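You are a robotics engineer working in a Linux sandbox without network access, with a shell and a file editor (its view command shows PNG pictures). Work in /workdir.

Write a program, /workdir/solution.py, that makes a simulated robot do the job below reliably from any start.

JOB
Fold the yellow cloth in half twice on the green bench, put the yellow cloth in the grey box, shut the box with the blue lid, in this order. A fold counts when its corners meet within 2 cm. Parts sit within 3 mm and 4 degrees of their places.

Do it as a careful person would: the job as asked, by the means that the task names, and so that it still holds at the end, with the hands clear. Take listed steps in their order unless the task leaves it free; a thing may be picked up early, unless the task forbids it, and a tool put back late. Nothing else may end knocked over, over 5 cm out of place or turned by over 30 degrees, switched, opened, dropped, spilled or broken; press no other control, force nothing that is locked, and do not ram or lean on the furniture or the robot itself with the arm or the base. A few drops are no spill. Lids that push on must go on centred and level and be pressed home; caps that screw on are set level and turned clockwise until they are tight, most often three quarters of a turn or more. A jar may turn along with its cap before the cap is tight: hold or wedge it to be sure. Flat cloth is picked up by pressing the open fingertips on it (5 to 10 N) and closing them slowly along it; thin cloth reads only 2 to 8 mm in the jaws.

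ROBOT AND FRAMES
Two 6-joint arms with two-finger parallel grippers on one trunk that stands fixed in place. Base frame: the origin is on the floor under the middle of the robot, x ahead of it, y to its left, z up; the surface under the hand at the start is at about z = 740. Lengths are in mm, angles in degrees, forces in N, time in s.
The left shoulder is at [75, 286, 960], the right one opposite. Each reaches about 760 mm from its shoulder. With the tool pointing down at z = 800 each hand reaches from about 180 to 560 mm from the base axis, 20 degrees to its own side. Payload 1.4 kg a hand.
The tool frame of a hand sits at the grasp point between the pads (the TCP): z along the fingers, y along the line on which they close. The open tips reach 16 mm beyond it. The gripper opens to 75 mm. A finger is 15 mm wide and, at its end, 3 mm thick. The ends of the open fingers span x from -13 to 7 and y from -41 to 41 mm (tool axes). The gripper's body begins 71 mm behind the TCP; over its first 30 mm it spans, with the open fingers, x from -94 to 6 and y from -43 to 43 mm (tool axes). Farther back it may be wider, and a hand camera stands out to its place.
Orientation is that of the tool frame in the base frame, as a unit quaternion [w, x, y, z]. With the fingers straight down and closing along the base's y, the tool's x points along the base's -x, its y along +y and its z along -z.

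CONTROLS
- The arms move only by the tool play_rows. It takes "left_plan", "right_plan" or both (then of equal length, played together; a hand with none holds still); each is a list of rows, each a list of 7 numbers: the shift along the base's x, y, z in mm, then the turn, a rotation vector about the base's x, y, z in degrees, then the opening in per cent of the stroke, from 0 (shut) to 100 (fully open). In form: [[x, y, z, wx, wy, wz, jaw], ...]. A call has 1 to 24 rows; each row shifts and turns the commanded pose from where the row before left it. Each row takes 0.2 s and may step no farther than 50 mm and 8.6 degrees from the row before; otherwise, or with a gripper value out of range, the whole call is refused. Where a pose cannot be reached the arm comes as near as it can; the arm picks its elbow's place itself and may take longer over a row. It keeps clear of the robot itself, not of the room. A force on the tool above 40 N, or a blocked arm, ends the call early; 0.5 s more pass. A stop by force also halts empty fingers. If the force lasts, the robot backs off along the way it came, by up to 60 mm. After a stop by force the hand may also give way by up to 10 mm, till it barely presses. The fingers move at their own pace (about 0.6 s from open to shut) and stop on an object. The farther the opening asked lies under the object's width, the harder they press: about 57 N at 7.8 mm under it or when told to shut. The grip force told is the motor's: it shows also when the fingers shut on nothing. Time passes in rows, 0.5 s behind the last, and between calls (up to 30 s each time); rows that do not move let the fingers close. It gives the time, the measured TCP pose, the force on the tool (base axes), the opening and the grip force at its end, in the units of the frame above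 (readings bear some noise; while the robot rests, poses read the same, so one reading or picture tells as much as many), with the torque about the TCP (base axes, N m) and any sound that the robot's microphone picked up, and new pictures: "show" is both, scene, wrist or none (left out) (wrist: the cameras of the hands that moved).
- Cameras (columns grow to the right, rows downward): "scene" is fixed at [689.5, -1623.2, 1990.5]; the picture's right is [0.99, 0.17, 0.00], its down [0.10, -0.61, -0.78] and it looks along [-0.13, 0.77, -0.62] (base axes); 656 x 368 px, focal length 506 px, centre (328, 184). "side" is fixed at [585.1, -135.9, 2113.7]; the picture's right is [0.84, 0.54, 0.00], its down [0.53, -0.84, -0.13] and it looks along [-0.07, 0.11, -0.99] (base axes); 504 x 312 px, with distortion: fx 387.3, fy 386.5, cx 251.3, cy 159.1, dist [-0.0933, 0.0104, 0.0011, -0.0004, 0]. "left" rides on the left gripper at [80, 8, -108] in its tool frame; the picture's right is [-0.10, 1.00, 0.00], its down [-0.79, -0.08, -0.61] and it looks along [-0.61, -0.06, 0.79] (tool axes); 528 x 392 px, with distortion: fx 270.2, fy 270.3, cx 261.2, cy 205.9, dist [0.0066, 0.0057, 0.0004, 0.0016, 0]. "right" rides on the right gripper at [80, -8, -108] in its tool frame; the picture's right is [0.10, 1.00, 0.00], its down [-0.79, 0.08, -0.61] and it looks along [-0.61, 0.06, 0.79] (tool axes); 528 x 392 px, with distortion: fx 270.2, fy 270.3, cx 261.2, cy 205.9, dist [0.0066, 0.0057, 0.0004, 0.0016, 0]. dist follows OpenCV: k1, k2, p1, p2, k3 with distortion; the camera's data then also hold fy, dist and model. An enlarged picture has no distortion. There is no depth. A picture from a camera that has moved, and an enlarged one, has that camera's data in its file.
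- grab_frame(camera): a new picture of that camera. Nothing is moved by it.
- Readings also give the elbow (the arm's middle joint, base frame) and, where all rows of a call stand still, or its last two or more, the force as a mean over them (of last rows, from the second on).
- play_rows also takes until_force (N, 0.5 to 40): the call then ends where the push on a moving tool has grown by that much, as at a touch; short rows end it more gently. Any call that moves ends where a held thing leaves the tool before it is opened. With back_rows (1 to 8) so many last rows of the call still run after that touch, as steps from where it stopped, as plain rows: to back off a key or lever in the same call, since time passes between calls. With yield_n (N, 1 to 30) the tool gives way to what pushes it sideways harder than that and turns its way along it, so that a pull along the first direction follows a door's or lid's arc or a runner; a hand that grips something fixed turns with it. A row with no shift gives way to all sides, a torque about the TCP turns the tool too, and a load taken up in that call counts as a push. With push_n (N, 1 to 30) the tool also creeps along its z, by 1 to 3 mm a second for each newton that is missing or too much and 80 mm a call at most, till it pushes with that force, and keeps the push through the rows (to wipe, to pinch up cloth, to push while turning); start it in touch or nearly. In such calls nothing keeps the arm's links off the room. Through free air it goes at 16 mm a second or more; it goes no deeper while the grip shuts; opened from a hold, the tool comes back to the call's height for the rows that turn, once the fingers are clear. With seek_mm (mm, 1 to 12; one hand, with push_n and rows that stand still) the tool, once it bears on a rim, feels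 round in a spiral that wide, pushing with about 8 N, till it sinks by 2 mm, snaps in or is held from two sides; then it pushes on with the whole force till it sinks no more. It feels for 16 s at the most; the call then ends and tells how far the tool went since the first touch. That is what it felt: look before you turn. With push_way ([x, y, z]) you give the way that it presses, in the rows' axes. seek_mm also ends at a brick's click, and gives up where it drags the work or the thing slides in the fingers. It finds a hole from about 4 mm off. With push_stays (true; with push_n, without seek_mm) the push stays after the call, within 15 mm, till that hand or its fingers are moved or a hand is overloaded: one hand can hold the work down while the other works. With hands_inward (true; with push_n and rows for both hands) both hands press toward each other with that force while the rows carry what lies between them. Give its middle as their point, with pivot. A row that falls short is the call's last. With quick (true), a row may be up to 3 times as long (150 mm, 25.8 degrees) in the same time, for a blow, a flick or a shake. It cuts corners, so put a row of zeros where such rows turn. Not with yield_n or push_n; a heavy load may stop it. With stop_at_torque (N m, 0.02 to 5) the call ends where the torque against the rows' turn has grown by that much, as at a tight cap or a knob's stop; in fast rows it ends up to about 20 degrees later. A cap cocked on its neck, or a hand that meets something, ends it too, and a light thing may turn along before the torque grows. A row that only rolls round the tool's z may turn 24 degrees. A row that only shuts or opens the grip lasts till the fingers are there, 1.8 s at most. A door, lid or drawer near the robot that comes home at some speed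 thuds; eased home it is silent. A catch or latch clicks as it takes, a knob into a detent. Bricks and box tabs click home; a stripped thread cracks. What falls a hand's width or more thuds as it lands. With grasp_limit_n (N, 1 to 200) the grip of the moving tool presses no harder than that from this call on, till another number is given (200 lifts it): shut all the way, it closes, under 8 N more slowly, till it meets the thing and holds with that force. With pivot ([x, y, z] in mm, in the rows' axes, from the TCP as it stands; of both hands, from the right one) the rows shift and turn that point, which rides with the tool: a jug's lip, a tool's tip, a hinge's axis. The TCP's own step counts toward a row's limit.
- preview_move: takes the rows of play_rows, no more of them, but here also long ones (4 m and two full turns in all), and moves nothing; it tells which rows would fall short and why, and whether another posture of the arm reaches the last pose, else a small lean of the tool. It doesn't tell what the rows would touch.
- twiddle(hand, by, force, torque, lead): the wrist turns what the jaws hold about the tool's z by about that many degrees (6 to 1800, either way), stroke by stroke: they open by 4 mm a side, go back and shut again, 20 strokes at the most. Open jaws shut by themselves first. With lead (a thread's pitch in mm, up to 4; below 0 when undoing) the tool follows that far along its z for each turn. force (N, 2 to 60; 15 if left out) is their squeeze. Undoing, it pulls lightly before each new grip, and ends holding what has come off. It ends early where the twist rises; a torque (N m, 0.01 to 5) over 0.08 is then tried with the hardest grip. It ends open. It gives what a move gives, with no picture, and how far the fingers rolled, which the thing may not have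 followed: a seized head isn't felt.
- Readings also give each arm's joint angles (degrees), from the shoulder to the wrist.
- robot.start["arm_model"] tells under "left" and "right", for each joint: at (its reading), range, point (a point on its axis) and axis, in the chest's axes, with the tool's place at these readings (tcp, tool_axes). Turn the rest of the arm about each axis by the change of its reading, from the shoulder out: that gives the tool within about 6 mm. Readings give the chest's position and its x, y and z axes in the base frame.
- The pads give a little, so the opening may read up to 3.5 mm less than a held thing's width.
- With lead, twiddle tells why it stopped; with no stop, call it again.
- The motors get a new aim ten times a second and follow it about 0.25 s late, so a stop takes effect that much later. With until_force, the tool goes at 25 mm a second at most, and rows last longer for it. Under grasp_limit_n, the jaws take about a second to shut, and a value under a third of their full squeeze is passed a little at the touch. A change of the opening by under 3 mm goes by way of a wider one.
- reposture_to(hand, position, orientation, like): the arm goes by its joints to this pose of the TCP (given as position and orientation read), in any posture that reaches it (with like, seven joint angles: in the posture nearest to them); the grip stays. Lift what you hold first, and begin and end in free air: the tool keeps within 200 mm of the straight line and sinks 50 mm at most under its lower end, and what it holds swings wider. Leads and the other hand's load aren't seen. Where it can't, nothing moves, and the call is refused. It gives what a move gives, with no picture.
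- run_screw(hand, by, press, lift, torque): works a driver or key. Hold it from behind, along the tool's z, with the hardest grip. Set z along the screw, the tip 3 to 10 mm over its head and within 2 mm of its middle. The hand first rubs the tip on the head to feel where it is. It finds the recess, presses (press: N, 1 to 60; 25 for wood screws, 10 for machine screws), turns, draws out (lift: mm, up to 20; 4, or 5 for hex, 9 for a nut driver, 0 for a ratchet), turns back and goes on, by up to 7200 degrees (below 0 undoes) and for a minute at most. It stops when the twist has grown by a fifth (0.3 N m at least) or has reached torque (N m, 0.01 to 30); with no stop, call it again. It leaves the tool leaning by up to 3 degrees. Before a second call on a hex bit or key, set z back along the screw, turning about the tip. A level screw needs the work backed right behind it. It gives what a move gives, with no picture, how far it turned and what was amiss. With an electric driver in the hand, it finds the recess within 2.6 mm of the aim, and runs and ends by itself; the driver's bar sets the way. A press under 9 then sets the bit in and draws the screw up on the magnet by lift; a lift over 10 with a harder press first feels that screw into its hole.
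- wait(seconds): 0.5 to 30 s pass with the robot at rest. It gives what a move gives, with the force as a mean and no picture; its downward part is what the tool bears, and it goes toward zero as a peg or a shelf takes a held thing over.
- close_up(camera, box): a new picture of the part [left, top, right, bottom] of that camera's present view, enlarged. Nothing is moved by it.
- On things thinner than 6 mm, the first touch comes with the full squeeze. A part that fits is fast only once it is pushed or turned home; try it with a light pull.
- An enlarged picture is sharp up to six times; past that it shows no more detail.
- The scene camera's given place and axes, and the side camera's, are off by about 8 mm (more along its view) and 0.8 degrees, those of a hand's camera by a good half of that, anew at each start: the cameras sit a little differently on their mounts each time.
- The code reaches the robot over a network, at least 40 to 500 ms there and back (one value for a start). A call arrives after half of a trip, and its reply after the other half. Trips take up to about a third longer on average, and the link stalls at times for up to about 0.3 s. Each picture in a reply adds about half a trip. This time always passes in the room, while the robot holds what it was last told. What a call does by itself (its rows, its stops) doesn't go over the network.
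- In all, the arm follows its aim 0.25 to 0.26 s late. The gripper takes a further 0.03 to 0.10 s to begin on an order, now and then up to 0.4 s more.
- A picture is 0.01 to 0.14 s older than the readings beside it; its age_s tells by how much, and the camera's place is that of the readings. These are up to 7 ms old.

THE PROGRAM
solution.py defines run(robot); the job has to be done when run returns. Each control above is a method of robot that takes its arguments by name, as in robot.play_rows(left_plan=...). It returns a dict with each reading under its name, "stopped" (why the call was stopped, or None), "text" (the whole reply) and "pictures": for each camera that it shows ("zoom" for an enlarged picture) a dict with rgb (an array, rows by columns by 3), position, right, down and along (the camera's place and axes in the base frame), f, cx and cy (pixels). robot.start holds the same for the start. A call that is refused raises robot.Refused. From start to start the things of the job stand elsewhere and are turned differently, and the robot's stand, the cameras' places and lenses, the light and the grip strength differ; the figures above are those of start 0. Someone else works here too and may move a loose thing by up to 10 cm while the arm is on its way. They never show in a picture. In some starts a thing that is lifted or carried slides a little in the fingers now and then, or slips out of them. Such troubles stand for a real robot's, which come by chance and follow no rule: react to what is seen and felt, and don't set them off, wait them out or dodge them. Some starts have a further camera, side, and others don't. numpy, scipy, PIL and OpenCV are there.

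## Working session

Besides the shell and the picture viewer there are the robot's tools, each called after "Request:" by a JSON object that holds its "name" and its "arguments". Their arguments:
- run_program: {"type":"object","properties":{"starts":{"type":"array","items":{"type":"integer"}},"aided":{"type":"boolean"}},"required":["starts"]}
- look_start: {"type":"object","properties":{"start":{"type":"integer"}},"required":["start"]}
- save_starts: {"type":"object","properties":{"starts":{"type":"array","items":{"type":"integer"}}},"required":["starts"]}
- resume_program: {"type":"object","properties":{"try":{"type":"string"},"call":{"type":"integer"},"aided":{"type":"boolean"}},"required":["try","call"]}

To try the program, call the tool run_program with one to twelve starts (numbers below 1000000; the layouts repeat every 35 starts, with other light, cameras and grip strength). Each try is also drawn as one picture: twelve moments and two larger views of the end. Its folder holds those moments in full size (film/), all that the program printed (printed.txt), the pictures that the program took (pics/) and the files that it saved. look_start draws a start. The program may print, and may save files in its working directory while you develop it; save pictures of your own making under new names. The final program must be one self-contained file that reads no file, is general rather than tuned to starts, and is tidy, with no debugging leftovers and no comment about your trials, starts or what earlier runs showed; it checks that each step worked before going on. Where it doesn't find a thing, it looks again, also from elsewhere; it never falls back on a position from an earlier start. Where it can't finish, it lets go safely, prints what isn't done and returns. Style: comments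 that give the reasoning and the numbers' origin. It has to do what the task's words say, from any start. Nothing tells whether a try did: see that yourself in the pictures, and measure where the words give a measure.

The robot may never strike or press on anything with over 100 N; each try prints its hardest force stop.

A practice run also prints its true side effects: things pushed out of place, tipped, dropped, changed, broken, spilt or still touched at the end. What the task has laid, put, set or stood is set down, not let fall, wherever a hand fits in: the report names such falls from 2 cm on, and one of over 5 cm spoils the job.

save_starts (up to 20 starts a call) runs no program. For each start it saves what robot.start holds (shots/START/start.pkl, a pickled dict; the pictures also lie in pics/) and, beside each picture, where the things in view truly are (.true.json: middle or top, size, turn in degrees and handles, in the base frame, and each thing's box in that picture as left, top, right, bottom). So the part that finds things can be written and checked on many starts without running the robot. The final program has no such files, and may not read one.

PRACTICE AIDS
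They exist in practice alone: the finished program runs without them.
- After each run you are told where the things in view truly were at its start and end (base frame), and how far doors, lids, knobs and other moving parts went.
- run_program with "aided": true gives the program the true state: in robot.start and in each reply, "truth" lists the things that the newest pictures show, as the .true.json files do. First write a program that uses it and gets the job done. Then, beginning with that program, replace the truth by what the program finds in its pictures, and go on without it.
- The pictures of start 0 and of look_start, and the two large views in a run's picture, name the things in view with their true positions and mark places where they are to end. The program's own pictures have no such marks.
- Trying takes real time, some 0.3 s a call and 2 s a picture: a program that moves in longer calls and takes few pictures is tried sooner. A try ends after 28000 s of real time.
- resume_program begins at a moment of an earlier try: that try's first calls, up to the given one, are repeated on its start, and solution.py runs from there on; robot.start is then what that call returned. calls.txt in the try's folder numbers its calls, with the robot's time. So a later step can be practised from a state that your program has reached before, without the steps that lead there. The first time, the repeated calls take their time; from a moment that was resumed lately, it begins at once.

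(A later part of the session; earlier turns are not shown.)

```bash
cd /workdir && ls && ls dev src && cat dev/x.sh && wc -l src/*.py && cat src/a_base.py
```

```text
__pycache__
dev
pics
runs
shots
solution.py
src
start0
dev:
_ck.py
_p.py
a_base_old.py
all_left.png
all_right.png
all_scene.png
all_side.png
an_cal.py
b.sh
b_job_old.py
boxes.py
cams.py
core.py
dbg.py
e.py
e1.py
e10.py
e11.py
e12.py
e13.py
e14.py
e15.py
e16.py
e17.py
e18.py
e19.py
e2.py
e20.py
e21.py
e22.py
e23.py
e24.py
e25.py
e27.py
e3.py
e30.py
e31.py
e4.py
e5.py
e6.py
e7.py
e8.py
e9.py
e_cal.py
ev.py
ex.py
f1.py
f1a.py
f2.py
f3.py
f4.py
fold.py
g.sh
kin.py
l.sh
lay.py
lib0.py
list.py
m.png
m2.png
mk.sh
mkr.sh
mont.py
off.py
om.py
om2.py
om3.py
q1.py
r22.py
r25.py
reg.py
res.sh
sm.py
src_055
src_069
src_070
t1.py
t2.py
t_away.py
t_cal.py
t_flip.py
t_k.py
t_plan.py
t_reach.py
t_spat.py
t_sq.py
t_x.py
tips.py
v.sh
wrap.py
x.sh

src:
a_base.py
b_job.py
c_cloth.py
d_lid.py
dbg.py
# usage: x.sh exp.py 'VAR dict'
cd /workdir; echo "VAR=$2" > dev/_p.py; cat src/a_base.py src/b_job.py src/c_cloth.py src/d_lid.py src/dbg.py dev/_p.py $1 dev/wrap.py > solution.py; python3 -m py_compile solution.py; python3 -m pyflakes solution.py 2>/dev/null | grep -v "multiple\|unused\|redefinition"; date
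  690 src/a_base.py
  117 src/b_job.py
  392 src/c_cloth.py
  172 src/d_lid.py
  286 src/dbg.py
 1657 total
import math
import re
from collections import namedtuple

import cv2
import numpy as np
from scipy import ndimage
from scipy.spatial.transform import Rotation

UP = np.array([0.0, 0.0, 1.0])
AHEAD = np.array([1.0, 0.0, 0.0])
DOWN = np.diag([-1.0, 1.0, -1.0])
JOINTS = [0, 1, 3, 4, 5, 6]
STROKE = 75.0
EMPTY = 0.8
TIP = np.array([4.0, 0.0, 16.0])
APEX = np.array([7.0, 38.5, 14.0])
STIFFNESS = np.array([80.0, 80.0, 80.0, 10.0, 10.0, 10.0])
ERROR_MEAN = np.r_[np.zeros(6), 0.04, 0.06, 0.45, np.zeros(9)]
ERROR_SIGMA = np.r_[1.5, 1.5, 1.5, 3, 3, 3, 0.03, 0.04, 0.2, 4, 4, 8, 0.5, 0.5, 0.5, 15, 15, 15]
PLAY = np.array([0.2, 0.15, 0.15, 0.25, 0.25, 0.3])
EASINGS = sorted((math.hypot(tilt, twist), tilt, twist) for tilt in range(-30, 55, 5) for twist in range(0, 40, 6))
EDGE_TERMS = 5
CELL = 4.0
GRID = np.stack(np.meshgrid(np.arange(140, 900, CELL), np.arange(-640, 640, CELL), 0.0, indexing="ij"), -1)[:, :, 0]

Slab = namedtuple("Slab", "name colour half radius depth top knob")
LID = Slab("lid", "blue", 102.0, 10.0, 3.0, 9.0, 26.0)
BOX = Slab("box", "grey", 100.0, 9.0, 45.0, 45.0, 0.0)
KNOB = 13.0
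# (z, least x, greatest x, half width at the least)
HULL = [(16, -13, 7, 0), (-12, -35, 15, 10), (-40, -60, 22, 20), (-71, -94, 30, 43), (-101, -94, 105, 43)]


class Trouble(Exception):
    """A step did not work."""


def turn(degrees):
    return cv2.Rodrigues(np.radians(np.asarray(degrees, float)))[0]


def turn_vector(matrix):
    return np.degrees(Rotation.from_matrix(matrix).as_rotvec())


def unit(v):
    return np.asarray(v, float) / np.linalg.norm(v)


def heading(degrees):
    return np.array([np.cos(np.radians(degrees)), np.sin(np.radians(degrees)), 0.0])


def bearing(v):
    return np.degrees(np.arctan2(v[1], v[0]))


def wrap(degrees, period=360.0):
    return (degrees + period / 2) % period - period / 2


def hand_axes(yaw=0.0, tilt=0.0):
    return turn([0, 0, yaw]) @ turn([0, -tilt, 0]) @ DOWN


def fit(blocks, mean, sigma, scales, first=None):
    x = np.array(mean if first is None else first, float)
    weight = 1.0 / np.asarray(sigma, float) ** 2
    for scale in scales:
        normal, slope = np.diag(weight), weight * (x - mean)
        for function, index in blocks:
            part = x[index]
            miss = function(part)
            if len(miss) == 0:
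                continue
            jac = np.array([function(part + 1e-3 * e) - miss for e in np.eye(len(part))]).T / 1e-3
            trust = 1.0 / (1.0 + (miss / scale) ** 2)
            normal[np.ix_(index, index)] += jac.T @ (jac * trust[:, None])
            slope[index] += jac.T @ (trust * miss)
        x -= np.linalg.solve(normal, slope)
    return x


class Arm:
    def __init__(self, name, start):
        self.name = name
        self.side = 1 if name == "left" else -1
        model, chest = start["arm_model"][name], np.array(start["chest position"])
        self.zero = np.array(model["at"])[JOINTS]
        self.limits = np.array(model["range"])[JOINTS]
        self.points = np.array(model["point"])[JOINTS] + chest
        self.axes = np.array([unit(a) for a in np.array(model["axis"])[JOINTS]])
        self.tool = (np.array(model["tcp"]) + chest,
                     Rotation.from_matrix(np.array(model["tool_axes"]).T).as_matrix())
        self.base = self.points[0]
        place, rot, points, _ = self.chain(np.array([0, 0, 90, 90, 90, 0]))
        self.shoulder = points[1] - self.base
        self.wrist = rot.T @ (np.array([points[5][0], place[1], points[4][2]]) - place)
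        forearm = points[3] - points[2]
        self.lengths = points[2][2] - points[1][2], np.linalg.norm(forearm), points[3][2] - points[4][2]
        self.crook = math.atan2(forearm[2], forearm[0])
        self.errors = ERROR_MEAN.copy()
        self.trim = np.zeros(6)
        self.read(start)
        self.command = self.chain(self.angles)[:2]
        self.adrift = True
        self.jaw = self.width
        place, axes = camera_pose(start["pictures"][name])
        self.mount = (self.command[1].T @ (place - self.command[0]), self.command[1].T @ axes)

    def read(self, reply):
        self.angles = np.array(reply[self.name + "_joint angles"])[JOINTS]
        self.width = reply[self.name + "_gripper_width"]
        self.force = np.array(reply.get(self.name + "_mean force", reply[self.name + "_ft_force"]))

    def chain(self, angles):
        rot, shift, points, axes = np.eye(3), np.zeros(3), [], []
        for point, axis, angle in zip(self.points, self.axes, angles - self.zero):
            points.append(rot @ point + shift)
            axes.append(rot @ axis)
            rot = rot @ turn(axis * angle)
            shift = points[-1] - rot @ point
        return rot @ self.tool[0] + shift, rot @ self.tool[1], np.array(points), np.array(axes)

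    def moments(self, angles):
        place, rot, points, axes = self.chain(angles)
        masses = [(2, points[2], 9.0), (3, points[3], 8.0), (6, place + rot @ [-40, 0, -120], 12.0)]
        return np.array([sum(np.cross(at - points[j], -UP * newtons) @ axes[j] / 1000
                             for link, at, newtons in masses if link > j) for j in (1, 2, 3)])

    def slack(self, angles, errors=None, moments=None):
        errors = self.errors if errors is None else errors
        moments = self.moments(angles) if moments is None else moments
        return errors[:6] + np.r_[0, errors[6:9] * moments, 0, 0]

    def pose(self):
        place, rot = self.chain(self.angles + self.slack(self.angles))[:2]
        return place + self.errors[15:], rot

    def tip(self):
        place, rot = self.pose()
        return place + rot @ TIP

    def lens(self, errors=None):
        errors = self.errors if errors is None else errors
        return self.mount[0] + self.mount[1] @ errors[9:12], self.mount[1] @ turn(errors[12:15])

    def camera(self, angles, errors=None, moments=None, play=0.0):
        errors = self.errors if errors is None else errors
        place, rot = self.chain(angles + self.slack(angles, errors, moments) + play)[:2]
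        offset, axes = self.lens(errors)
        return place + errors[15:] + rot @ offset, rot @ axes

    def solve(self, place, rot, margin=0.0):
        wrist = place - self.errors[15:] + rot @ self.wrist - self.base
        swing = math.atan2(wrist[1], wrist[0])
        cos, sin = math.cos(swing), math.sin(swing)
        x, _, z = (np.array([[cos, sin, 0], [-sin, cos, 0], [0, 0, 1]]) @ rot).T
        pitch = math.atan2(z[0], z[2]) % (2 * math.pi)
        level = np.array([math.cos(pitch), 0, -math.sin(pitch)])
        roll = math.atan2(x @ [-z[1] * math.sin(pitch), math.hypot(z[0], z[2]), -z[1] * math.cos(pitch)], x @ level)
        upper, fore, link = self.lengths
        out = math.hypot(wrist[0], wrist[1]) - self.shoulder[0] - link * math.sin(pitch)
        high = wrist[2] - self.shoulder[2] - link * math.cos(pitch)
        bend = (out ** 2 + high ** 2 - upper ** 2 - fore ** 2) / (2 * upper * fore)
        if abs(bend) > math.cos(math.radians(3 * margin)):
            return None
        bend = math.acos(bend)
        lift = math.atan2(out, high) - math.atan2(fore * math.sin(bend), upper + fore * math.cos(bend))
        elbow = bend + self.crook
        angles = np.degrees([-self.side * swing, lift, elbow, pitch - lift - elbow,
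                             math.pi / 2 + self.side * math.asin(z[1]), -self.side * roll])
        inside = (angles > self.limits[:, 0] + margin).all() and (angles < self.limits[:, 1] - margin).all()
        return angles if inside else None

    def reaches(self, tip, rot, margin=6.0):
        place = tip - rot @ TIP
        camera, palm = place + rot @ self.mount[0] - self.base, place - 100 * rot[:, 2] - self.base
        clear = (camera[0] > 130 or camera[2] > -40) and palm[0] > 170
        return clear and self.solve(place, rot, margin) is not None

    def ease(self, tip, rot, margin=6.0):
        """The reachable axes nearest to the wanted ones, and how far they differ."""
        swing = bearing(tip - self.base)
        back = -np.sign(wrap(bearing(-rot[:, 0]) - swing))
        for cost, tilt, twist in EASINGS:
            eased = turn(heading(swing - 90) * tilt) @ turn(UP * back * twist) @ rot
            if self.reaches(tip, eased, margin):
                return eased, cost
        return rot, np.inf

    def aim(self, tip, rot):
        angles = self.solve(tip - rot @ TIP, rot)
        if angles is None:
            raise Trouble(f"the {self.name} hand cannot reach {np.round(tip)}")
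        return angles - self.slack(angles)

    def order(self, tip, rot, push=None):
        angles = self.aim(tip, rot)
        if push is not None:
            points, axes = self.chain(angles)[2:]
            angles = angles + np.degrees(np.cross(axes, tip - points) @ push / 1000 / STIFFNESS)
        return self.chain(angles + self.trim)[:2]


def camera_pose(picture):
    axes = np.c_[picture["right"], picture["down"], picture["along"]]
    return np.array(picture["position"], float), Rotation.from_matrix(axes).as_matrix()


class View:
    def __init__(self, picture, arm=None):
        self.rgb = picture["rgb"]
        self.arm = arm
        self.angles = None if arm is None else arm.angles.copy()
        self.place, self.axes = camera_pose(picture) if arm is None else arm.camera(arm.angles)
        self.focal = picture["f"]
        self.matrix = np.array([[picture["f"], 0, picture["cx"] - 0.5],
                                [0, picture.get("fy", picture["f"]), picture["cy"] - 0.5], [0, 0, 1]])
        self.dist = np.array(picture.get("dist", np.zeros(5)), float)
        hsv = cv2.cvtColor(cv2.GaussianBlur(self.rgb, (0, 0), 0.7), cv2.COLOR_RGB2HSV).astype(int)
        hue, sat, val = 2 * hsv[..., 0], hsv[..., 1], hsv[..., 2]
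        self.yellow = (hue > 32) & (hue < 70) & (sat > 145) & (val > 35)
        self.green = (hue > 80) & (hue < 190) & (sat > 45) & (val > 18)
        self.blue = (hue > 205) & (hue < 250) & (sat > 80) & (val > 40)
        self.grey = (sat < 60) & (val > 55) & ~self.green

    def rays(self, pixels):
        if len(pixels) == 0:
            return np.zeros((0, 3))
        flat = cv2.undistortPoints(np.array(pixels, float).reshape(-1, 1, 2), self.matrix, self.dist)
        return np.c_[flat.reshape(-1, 2), np.ones(len(pixels))]

    def on_level(self, pixels, z):
        rays = self.rays(pixels) @ self.axes.T
        return self.place + rays * ((z - self.place[2]) / np.minimum(rays[:, 2:], -1e-3))

    def pixels(self, points):
        local = (np.asarray(points, float).reshape(-1, 3) - self.place) @ self.axes
        flat = local[:, :2] / np.maximum(local[:, 2:], 1e-6)
        ahead = (local[:, 2] > 1) & (np.abs(flat).max(axis=1) < 1.5)
        x, y = np.where(ahead[:, None], flat, 0.0).T
        k1, k2, p1, p2, k3 = self.dist
        r2 = x * x + y * y
        radial = 1 + r2 * (k1 + r2 * (k2 + r2 * k3))
        bent = np.c_[x * radial + 2 * p1 * x * y + p2 * (r2 + 2 * x * x),
                     y * radial + p1 * (r2 + 2 * y * y) + 2 * p2 * x * y]
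        return np.where(ahead[:, None], bent * np.diag(self.matrix)[:2] + self.matrix[:2, 2], -1e4)

    def at(self, image, pixels, order=0):
        pixels = np.asarray(pixels)
        return ndimage.map_coordinates(image, [pixels[..., 1], pixels[..., 0]], order=order)

    def border(self, mask, outside, shade, every=5):
        """Sub-pixel points where the mask meets the outside mask."""
        labels, _ = ndimage.label(mask)
        mask = mask & (np.bincount(labels.ravel())[labels] > 300)
        contours = cv2.findContours(mask.astype(np.uint8), cv2.RETR_EXTERNAL, cv2.CHAIN_APPROX_NONE)[0]
        if not contours:
            return np.zeros((0, 2))
        pixels = np.vstack([c[::every, 0] for c in contours])
        pixels = pixels[((pixels > 6) & (pixels < np.array(mask.shape[::-1]) - 7)).all(axis=1)]
        slope = np.dstack(np.gradient(cv2.GaussianBlur(mask.astype(np.float32), (0, 0), 2))[::-1])
        out = -slope[pixels[:, 1], pixels[:, 0]]
        out /= np.linalg.norm(out, axis=1, keepdims=True) + 1e-9
        keep = self.at(outside, pixels + 5 * out) & self.at(outside, pixels + 3 * out)
        pixels, out = pixels[keep], out[keep]
        steps = np.arange(-4, 4.01, 0.25)
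        profile = self.at(shade, pixels[:, None] + steps[:, None] * out[:, None], 1)
        high, low = profile[:, :4].mean(axis=1), profile[:, -4:].mean(axis=1)
        share = np.clip((profile - low[:, None]) / (high - low + 1e-6)[:, None], 0, 1)
        return pixels + out * (0.25 * share.sum(axis=1) - 4.125)[:, None]

    def yellowness(self):
        return self.rgb.astype(np.float32) @ np.float32([1.0, 0.3, -0.8])

    def rim(self, colour):
        rgb = self.rgb.astype(np.float32)
        return self.border(getattr(self, colour), self.green, rgb @ np.float32([0.5, -1.0, 0.5]), 3)

    def cloth_border(self, every=5):
        return self.border(self.yellow, self.green, self.yellowness(), every)


def finger_apexes(view):
    """Pixels of the two finger ends, each only where cloth lies behind it."""
    arm, found = view.arm, {}
    shade = view.yellowness()
    for sign in (1, -1):
        local = (APEX * [1, sign, 1] - arm.mount[0]) @ arm.mount[1]
        u, v = np.round(view.matrix @ local / local[2])[:2].astype(int)
        left, top = u - 40, v - 35
        patch, cloth = shade[top:v + 35, left:u + 40], view.yellow[top:v + 35, left:u + 40]
        if cloth.mean() < 0.3:
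            continue
        bright, dark = np.median(patch[cloth]), np.percentile(patch, 2)
        fine = cv2.resize(patch, None, fx=4, fy=4, interpolation=cv2.INTER_LINEAR)
        labels, _ = ndimage.label(fine < (bright + dark) / 2)
        lowest = labels[-1][labels[-1] > 0]
        if len(lowest) == 0:
            continue
< truncated lines 419-523 >
...inimum(ways[:, 2], -0.05)
            off, normals = outline_miss(place[:2] + ways[:, :2] * depth[:, None],
                                        x[:8].reshape(4, 2), x[9:shape].reshape(4, -1))
            slant = np.abs(ways[:, 2]) / np.hypot(ways[:, 2], (ways[:, :2] * normals).sum(axis=1))
            return off * slant * view.focal / depth / 0.7
        return miss

    def apex_block(view, sign, ray):
        def miss(x):
            offset, axes = view.arm.lens(x)
            local = (APEX * [1, sign, 1] - offset) @ axes
            return (local[:2] / local[2] - ray[:2]) * view.focal / 0.7
        return miss

    def square(x):
        sides = np.linalg.norm(x.reshape(4, 2) - np.roll(x.reshape(4, 2), 1, axis=0), axis=1)
        return np.r_[(sides - sides.mean()) / 4, (np.linalg.norm(x[:2] - x[4:6]) - np.linalg.norm(x[2:4] - x[6:])) / 10]

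    def anchor_block(arm):
        angles = np.mean([view.angles for view in views if view.arm is arm], axis=0)
        read, moments = arm.chain(angles)[0], arm.moments(angles)
        return lambda x: (arm.chain(angles + arm.slack(angles, x, moments))[0] + x[15:] - read) / 4

    blocks += [(square, np.arange(8))] + [(anchor_block(arm), own[arm]) for arm in arms]
    for view in views:
        play = sum(map(len, mean)) + np.arange(6)
        mean.append(np.zeros(6))
        sigma.append(PLAY)
        pixels = view.cloth_border()
        near = np.linalg.norm(view.on_level(pixels, bench) - corners.mean(axis=0), axis=1) < 300
        edges.append((edge_block(view, view.rays(pixels[near]), view.arm.moments(view.angles)),
                      np.r_[np.arange(shape), own[view.arm], play]))
        blocks += [(apex_block(view, sign, view.rays([pixel])[0]), own[view.arm])
                   for sign, pixel in finger_apexes(view).items()]
    x = fit(edges + blocks, np.concatenate(mean), np.concatenate(sigma), [60, 40, 25, 15, 10, 6, 4, 3, 2, 2, 2, 2])
    for arm in arms:
        arm.errors = x[own[arm]]
    misses = [np.percentile(np.abs(f(x[i])), 75) * 0.7 if len(f(x[i])) else 0.0 for f, i in edges]
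    play = np.abs([x[i[-6:]] / PLAY for _, i in edges]).max()
    note("calibrate", x[8], np.round(misses, 2).tolist(), play, len(blocks) - 3)  #D
    return Sheet(np.c_[x[:8].reshape(4, 2), np.full(4, x[8])], x[9:shape].reshape(4, -1)), max(misses) < 1.5 and play < 4


def spot_slab(views, slab, height, least=0.25):
    """Rough pose of the box or lid: a square rimmed with its colour, with green all round it."""
    counts = np.zeros((3, GRID[..., 0].size))
    for view in views:
        pixels = view.pixels(GRID + UP * height)
        counts += [view.at(mask, pixels) for mask in (getattr(view, slab.colour), view.yellow, view.green)]
    seen = counts.sum(axis=0).reshape(GRID.shape[:2]) > 0
    own, yellow, green = (counts / (counts.sum(axis=0) + 1e-6)).reshape(3, *GRID.shape[:2]).astype(np.float32)
    reach = np.arange(-38, 39) * CELL
    offsets = np.stack(np.meshgrid(reach, reach, 0.0, indexing="ij"), -1)[:, :, 0]
    best = 0.0, None
    for yaw in range(-42, 48, 6):
        out = np.abs(offsets @ turn(UP * yaw)).max(axis=-1) - slab.half
        score = 1.0
        for share, low, high in ((own + yellow, -slab.half - 1, -2), (own, -18, -2), (green + 0.4 * ~seen, 2, 18)):
            zone = ((out > low) & (out < high)).astype(np.float32)
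            score = score * cv2.filter2D(share.astype(np.float32), -1, zone / zone.sum(), borderType=cv2.BORDER_CONSTANT)
        if score.max() > best[0]:
            best = score.max(), (GRID.reshape(-1, 3)[score.argmax()] + UP * height, turn(UP * yaw))
    note("spot", slab.name, best[0], best[1] and (best[1][0], bearing(best[1][1][:, 0])))  #D
    return best[1] if best[0] > least else None


def trace_slab(views, slab, guess, sigma, gate=25.0):
    """Fits the silhouette; gives the pose and how many of the four sides were seen to fit."""
    rays = [view.rays(view.rim(slab.colour)) @ view.axes.T for view in views]
    eyes = np.vstack([np.tile(view.place, (len(own), 1)) for view, own in zip(views, rays)])
    rays = np.vstack(rays)
    steep = rays[:, 2] < -0.3
    eyes, rays = eyes[steep], rays[steep]

    def pose(x):
        return guess[0] + x[:3], turn(x[3:]) @ guess[1]

    def grazes(x):
        place, rot = pose(x)
        start, way = (eyes - place) @ rot, rays @ rot
        depth = (np.linspace(0, -slab.depth, 2 + int(slab.depth / 6)) - start[:, 2:]) / way[:, 2:]
        points = start[:, None, :2] + way[:, None, :2] * depth[..., None]
        corner = np.abs(points) - (slab.half - slab.radius)
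        out = np.linalg.norm(np.maximum(corner, 0), axis=-1) + np.minimum(corner.max(axis=-1), 0) - slab.radius
        return out.min(axis=1), points[np.arange(len(out)), out.argmin(axis=1)]

    near = np.abs(grazes(np.zeros(6))[0]) < gate
    eyes, rays = eyes[near], rays[near]
    x = fit([(lambda x: grazes(x)[0], np.arange(6))], np.zeros(6), sigma, [15, 10, 6, 3, 2, 1, 1, 0.7])
    out, points = grazes(x)
    points = points[np.abs(out) < 1.5]
    sides = np.bincount(np.round(np.arctan2(points[:, 1], points[:, 0]) / (np.pi / 2)).astype(int) % 4, minlength=4)
    note("trace", slab.name, pose(x)[0], turn_vector(pose(x)[1]), sides, len(out), np.round(np.median(np.abs(out)), 2) if len(out) else None)  #D
    return pose(x), int((sides >= 10).sum())


def between(a, b, t):
    return a[0] + t * (b[0] - a[0]), turn(t * turn_vector(b[1] @ a[1].T)) @ a[1]


def viewpoint(arm, target, distance, yaw, tilt=0.0, ahead=22.0):
    """A pose from which the hand camera sees the target, `ahead` degrees off the tool's z."""
    for extra in range(0, 60, 5):
        rot = turn(heading(bearing(target - arm.base) - 90) * extra) @ hand_axes(yaw, tilt)
        sight = rot @ [-np.sin(np.radians(ahead)), 0, np.cos(np.radians(ahead))]
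        tip = target - distance * sight + rot @ (TIP - arm.mount[0])
        if arm.reaches(tip, rot):
            return tip, rot
    return None


class Rig:
    def __init__(self, robot):
        self.robot = robot
        self.left, self.right = self.arms = [Arm(name, robot.start) for name in ("left", "right")]
        self.fixed = [name for name in ("scene", "side") if name in robot.start["pictures"]]
        self.bench = 740.0
        self.reply = robot.start
        self.free = np.zeros(GRID.shape[:2], bool)
        self.places = {"cloth": None, "box": None, "lid": None}
        self.size = None

    def play(self, commands, jaws=None, **options):
        """commands: arm -> list of commanded poses, one for each row."""
        count, done = len(next(iter(commands.values()))), 0
        while done < count:
            part, plans = range(done, min(done + 24, count)), {}
            for arm, poses in commands.items():
                rows = plans[arm.name + "_plan"] = []
                for k in part:
                    arm.jaw = arm.jaw if jaws is None else jaws[k]
                    step = np.r_[poses[k][0] - arm.command[0], turn_vector(poses[k][1] @ arm.command[1].T)]
                    step /= max(1.0, np.linalg.norm(step[:3]) / 49, np.linalg.norm(step[3:]) / 8.5)
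                    rows.append([*step.tolist(), float(np.clip(100 * arm.jaw / STROKE, 0, 100))])
                    arm.command = arm.command[0] + step[:3], turn(step[3:]) @ arm.command[1]
            self.reply = self.robot.play_rows(**plans, **options)
            for arm in self.arms:
                arm.read(self.reply)
            stopped, done = self.reply["stopped"] or "", part.stop
            if stopped or "out of reach" in self.reply["text"]:
                note("STOPPED", self.reply["time_s"], [k.replace("out of reach, approached as far as the arm can","short")[:105] for k in self.reply["text"].split("\n") if not re.match("(left|right|chest|time)[_ ][a-z_ ]*:|stops so|.*joints allow", k)], [a.width for a in commands])  #D
                for arm in commands:
                    if stopped or arm.name + " hand out of reach" in self.reply["text"]:
                        arm.command, arm.adrift = arm.chain(arm.angles)[:2], True
                row = re.search(r"row (\d+)", stopped)
                if row and "left the tool" in stopped and all(arm.width > EMPTY for arm in commands):
                    done = min(part.start + int(row.group(1)), count - 1)
                elif stopped or max(map(float, re.findall(r"short by ([\d.]+) mm", self.reply["text"])), default=99) > 12:
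                    return False
        return True

    def follow(self, tracks, speed, jaw=None, **options):
        """tracks: arm -> commanded poses to pass through; speed in mm/s."""
        tracks = {arm: [arm.command] + list(track) for arm, track in tracks.items()}
        cost = np.max([[max(np.linalg.norm(b[0] - a[0]) / (0.2 * speed),
                            np.linalg.norm(turn_vector(b[1] @ a[1].T)) / min(8.0, 0.1 * speed), 1e-6)
                        for a, b in zip(track, track[1:])] for track in tracks.values()], axis=0)
        marks = np.r_[0, np.cumsum(cost)]
        pace = np.ones(int(np.ceil(marks[-1])) + 1)
        pace[0] = pace[-1] = 0.5
        where = np.interp(np.cumsum(pace) / pace.sum() * marks[-1], marks, np.arange(len(marks)))
        legs = np.minimum(where.astype(int), len(cost) - 1)
        commands = {arm: [between(track[k], track[k + 1], w - k) for k, w in zip(legs, where)]
                    for arm, track in tracks.items()}
        return self.play(commands, None if jaw is None else [jaw] * len(where), **options)

    def move(self, stations, speed=100.0, jaw=None):
        """stations: a list of dicts arm -> (tip, axes), passed in straight lines."""
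        if not self.follow({arm: [arm.order(*poses[arm]) for poses in stations] for arm in stations[0]}, speed, jaw):
            raise Trouble("a move was cut short")

    def travel(self, goals, jaw=None):
        tracks = {}
        for arm, (tip, rot) in goals.items():
            arm.trim = np.zeros(6)
            goal = arm.aim(tip, rot)
            track = [arm.chain(arm.angles + t * (goal - arm.angles))[:2] for t in np.linspace(0, 1, 9)]
            floor = min(track[0][0][2], track[-1][0][2])
            tracks[arm] = [(place + UP * max(0.0, floor - place[2]), axes) for place, axes in track[1:]]
        if not self.follow(tracks, 220.0, jaw):
            return False
        for arm in goals:
            if arm.adrift:
                self.anchor(arm)
        return True

    def allows(self, stations):
        """Asks the robot whether it would pass these stations clear of itself."""
        plans = {}
        for arm in stations[0]:
            if any(arm.solve(poses[arm][0] - poses[arm][1] @ TIP, poses[arm][1]) is None for poses in stations):
                return False
            track = [arm.command] + [arm.order(*poses[arm]) for poses in stations]
            plans[arm.name + "_plan"] = [[*(b[0] - a[0]).tolist(), *turn_vector(b[1] @ a[1].T).tolist(), min(100.0, 100 * arm.jaw / STROKE)]
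                                         for a, b in zip(track, track[1:])]
        text = self.robot.preview_move(**plans)["text"]
        if "fall short" in text: note("preview", text[:150])  #D
        return "fall short" not in text

    def anchor(self, arm):
        x, y, z, w = Rotation.from_matrix(arm.command[1]).as_quat()
        try:
            self.reply = self.robot.reposture_to(hand=arm.name, position=arm.command[0].tolist(), orientation=[w, x, y, z],
                                                 like=self.reply[arm.name + "_joint angles"])
        except self.robot.Refused:
            return
        arm.read(self.reply)
        arm.adrift = False

    def settle(self, poses, tolerance=1.0):
        for _ in range(3):
            off = {arm: pose for arm, pose in poses.items()
                   if np.linalg.norm((arm.tip() - pose[0]) * [1, 1, 0.5]) > tolerance
                   or np.linalg.norm(turn_vector(arm.pose()[1] @ pose[1].T)) > 0.5 * tolerance}
            if not off:
                break
            for arm, pose in off.items():
                arm.trim = np.clip(arm.trim + 0.8 * (arm.aim(*pose) - arm.angles), -2, 2)
            self.play({arm: [arm.order(*pose)] * 2 for arm, pose in off.items()})
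        show(self, "settled", list(poses), poses)  #D

    def press(self, poses, force):
        tracks = {arm: [arm.order(tip - UP, rot), arm.order(tip, rot, -force * UP)] for arm, (tip, rot) in poses.items()}
        if not self.follow(tracks, 40.0):
            raise Trouble("the hand met something on its way down")

    def hold(self, arms, jaws):
        return self.play({arm: [arm.command] * len(jaws) for arm in arms}, jaws)

    def home(self, arm):
        return np.array([280.0, arm.side * 330.0, self.bench + 220]), hand_axes()

    def look(self, arm):
        return View(self.robot.grab_frame(camera=arm.name)["pictures"][arm.name], arm)

    def look_fixed(self):
        return [View(self.robot.grab_frame(camera=name)["pictures"][name]) for name in self.fixed]

    def chart(self, views):
        free, taken = False, False
        for view in views:
            pixels = view.pixels(GRID + UP * self.bench)
            free = free | view.at(view.green | view.yellow, pixels)
            taken = taken | view.at(view.blue | view.grey, pixels)
        self.free = np.where(free | taken, free, self.free.ravel()).reshape(self.free.shape)

    def room(self):
        """A function: how far points lie inside the free part of the bench (below 0: outside)."""
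        free = ndimage.binary_closing(self.free, iterations=2)
        depth = CELL * (ndimage.distance_transform_edt(free) - ndimage.distance_transform_edt(~free))
        return lambda points: ndimage.map_coordinates(depth, ((points - GRID[0, 0])[:, :2] / CELL).T, order=1, mode="nearest")

    def gap(self, points):
        """How near the points come to the box, the lid or its knob."""
        least = np.inf
        for slab in (BOX, LID):
            pose = self.places[slab.name]
            if pose is not None:
                local = (points - pose[0]) @ pose[1]
                for half, top in ((slab.half, 0.0), (KNOB, slab.knob)):
                    out = np.c_[np.abs(local[:, :2]) - half, local[:, 2] - top]
                    least = min(least, (np.linalg.norm(np.maximum(out, 0), axis=1) + np.minimum(out.max(axis=1), 0)).min())
        return least


def hull(stations, jaw):
    """Points on the outside of the hands at these stations."""
    local = np.array([(x, sign * max(half, jaw / 2 + 4), z) for z, low, high, half in HULL
                      for x in np.linspace(low, high, 5) for sign in (-1, 0, 1)]) - TIP
    return np.vstack([tip + local @ rot.T for poses in stations for tip, rot in poses.values()])


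def eased(poses):
    return {arm: (tip, arm.ease(tip, rot)[0]) for arm, (tip, rot) in poses.items()}


def shifted(poses, shift):
    return {arm: (tip + shift, rot) for arm, (tip, rot) in poses.items()}


def raised(poses, height):
    return eased(shifted(poses, UP * height))
```

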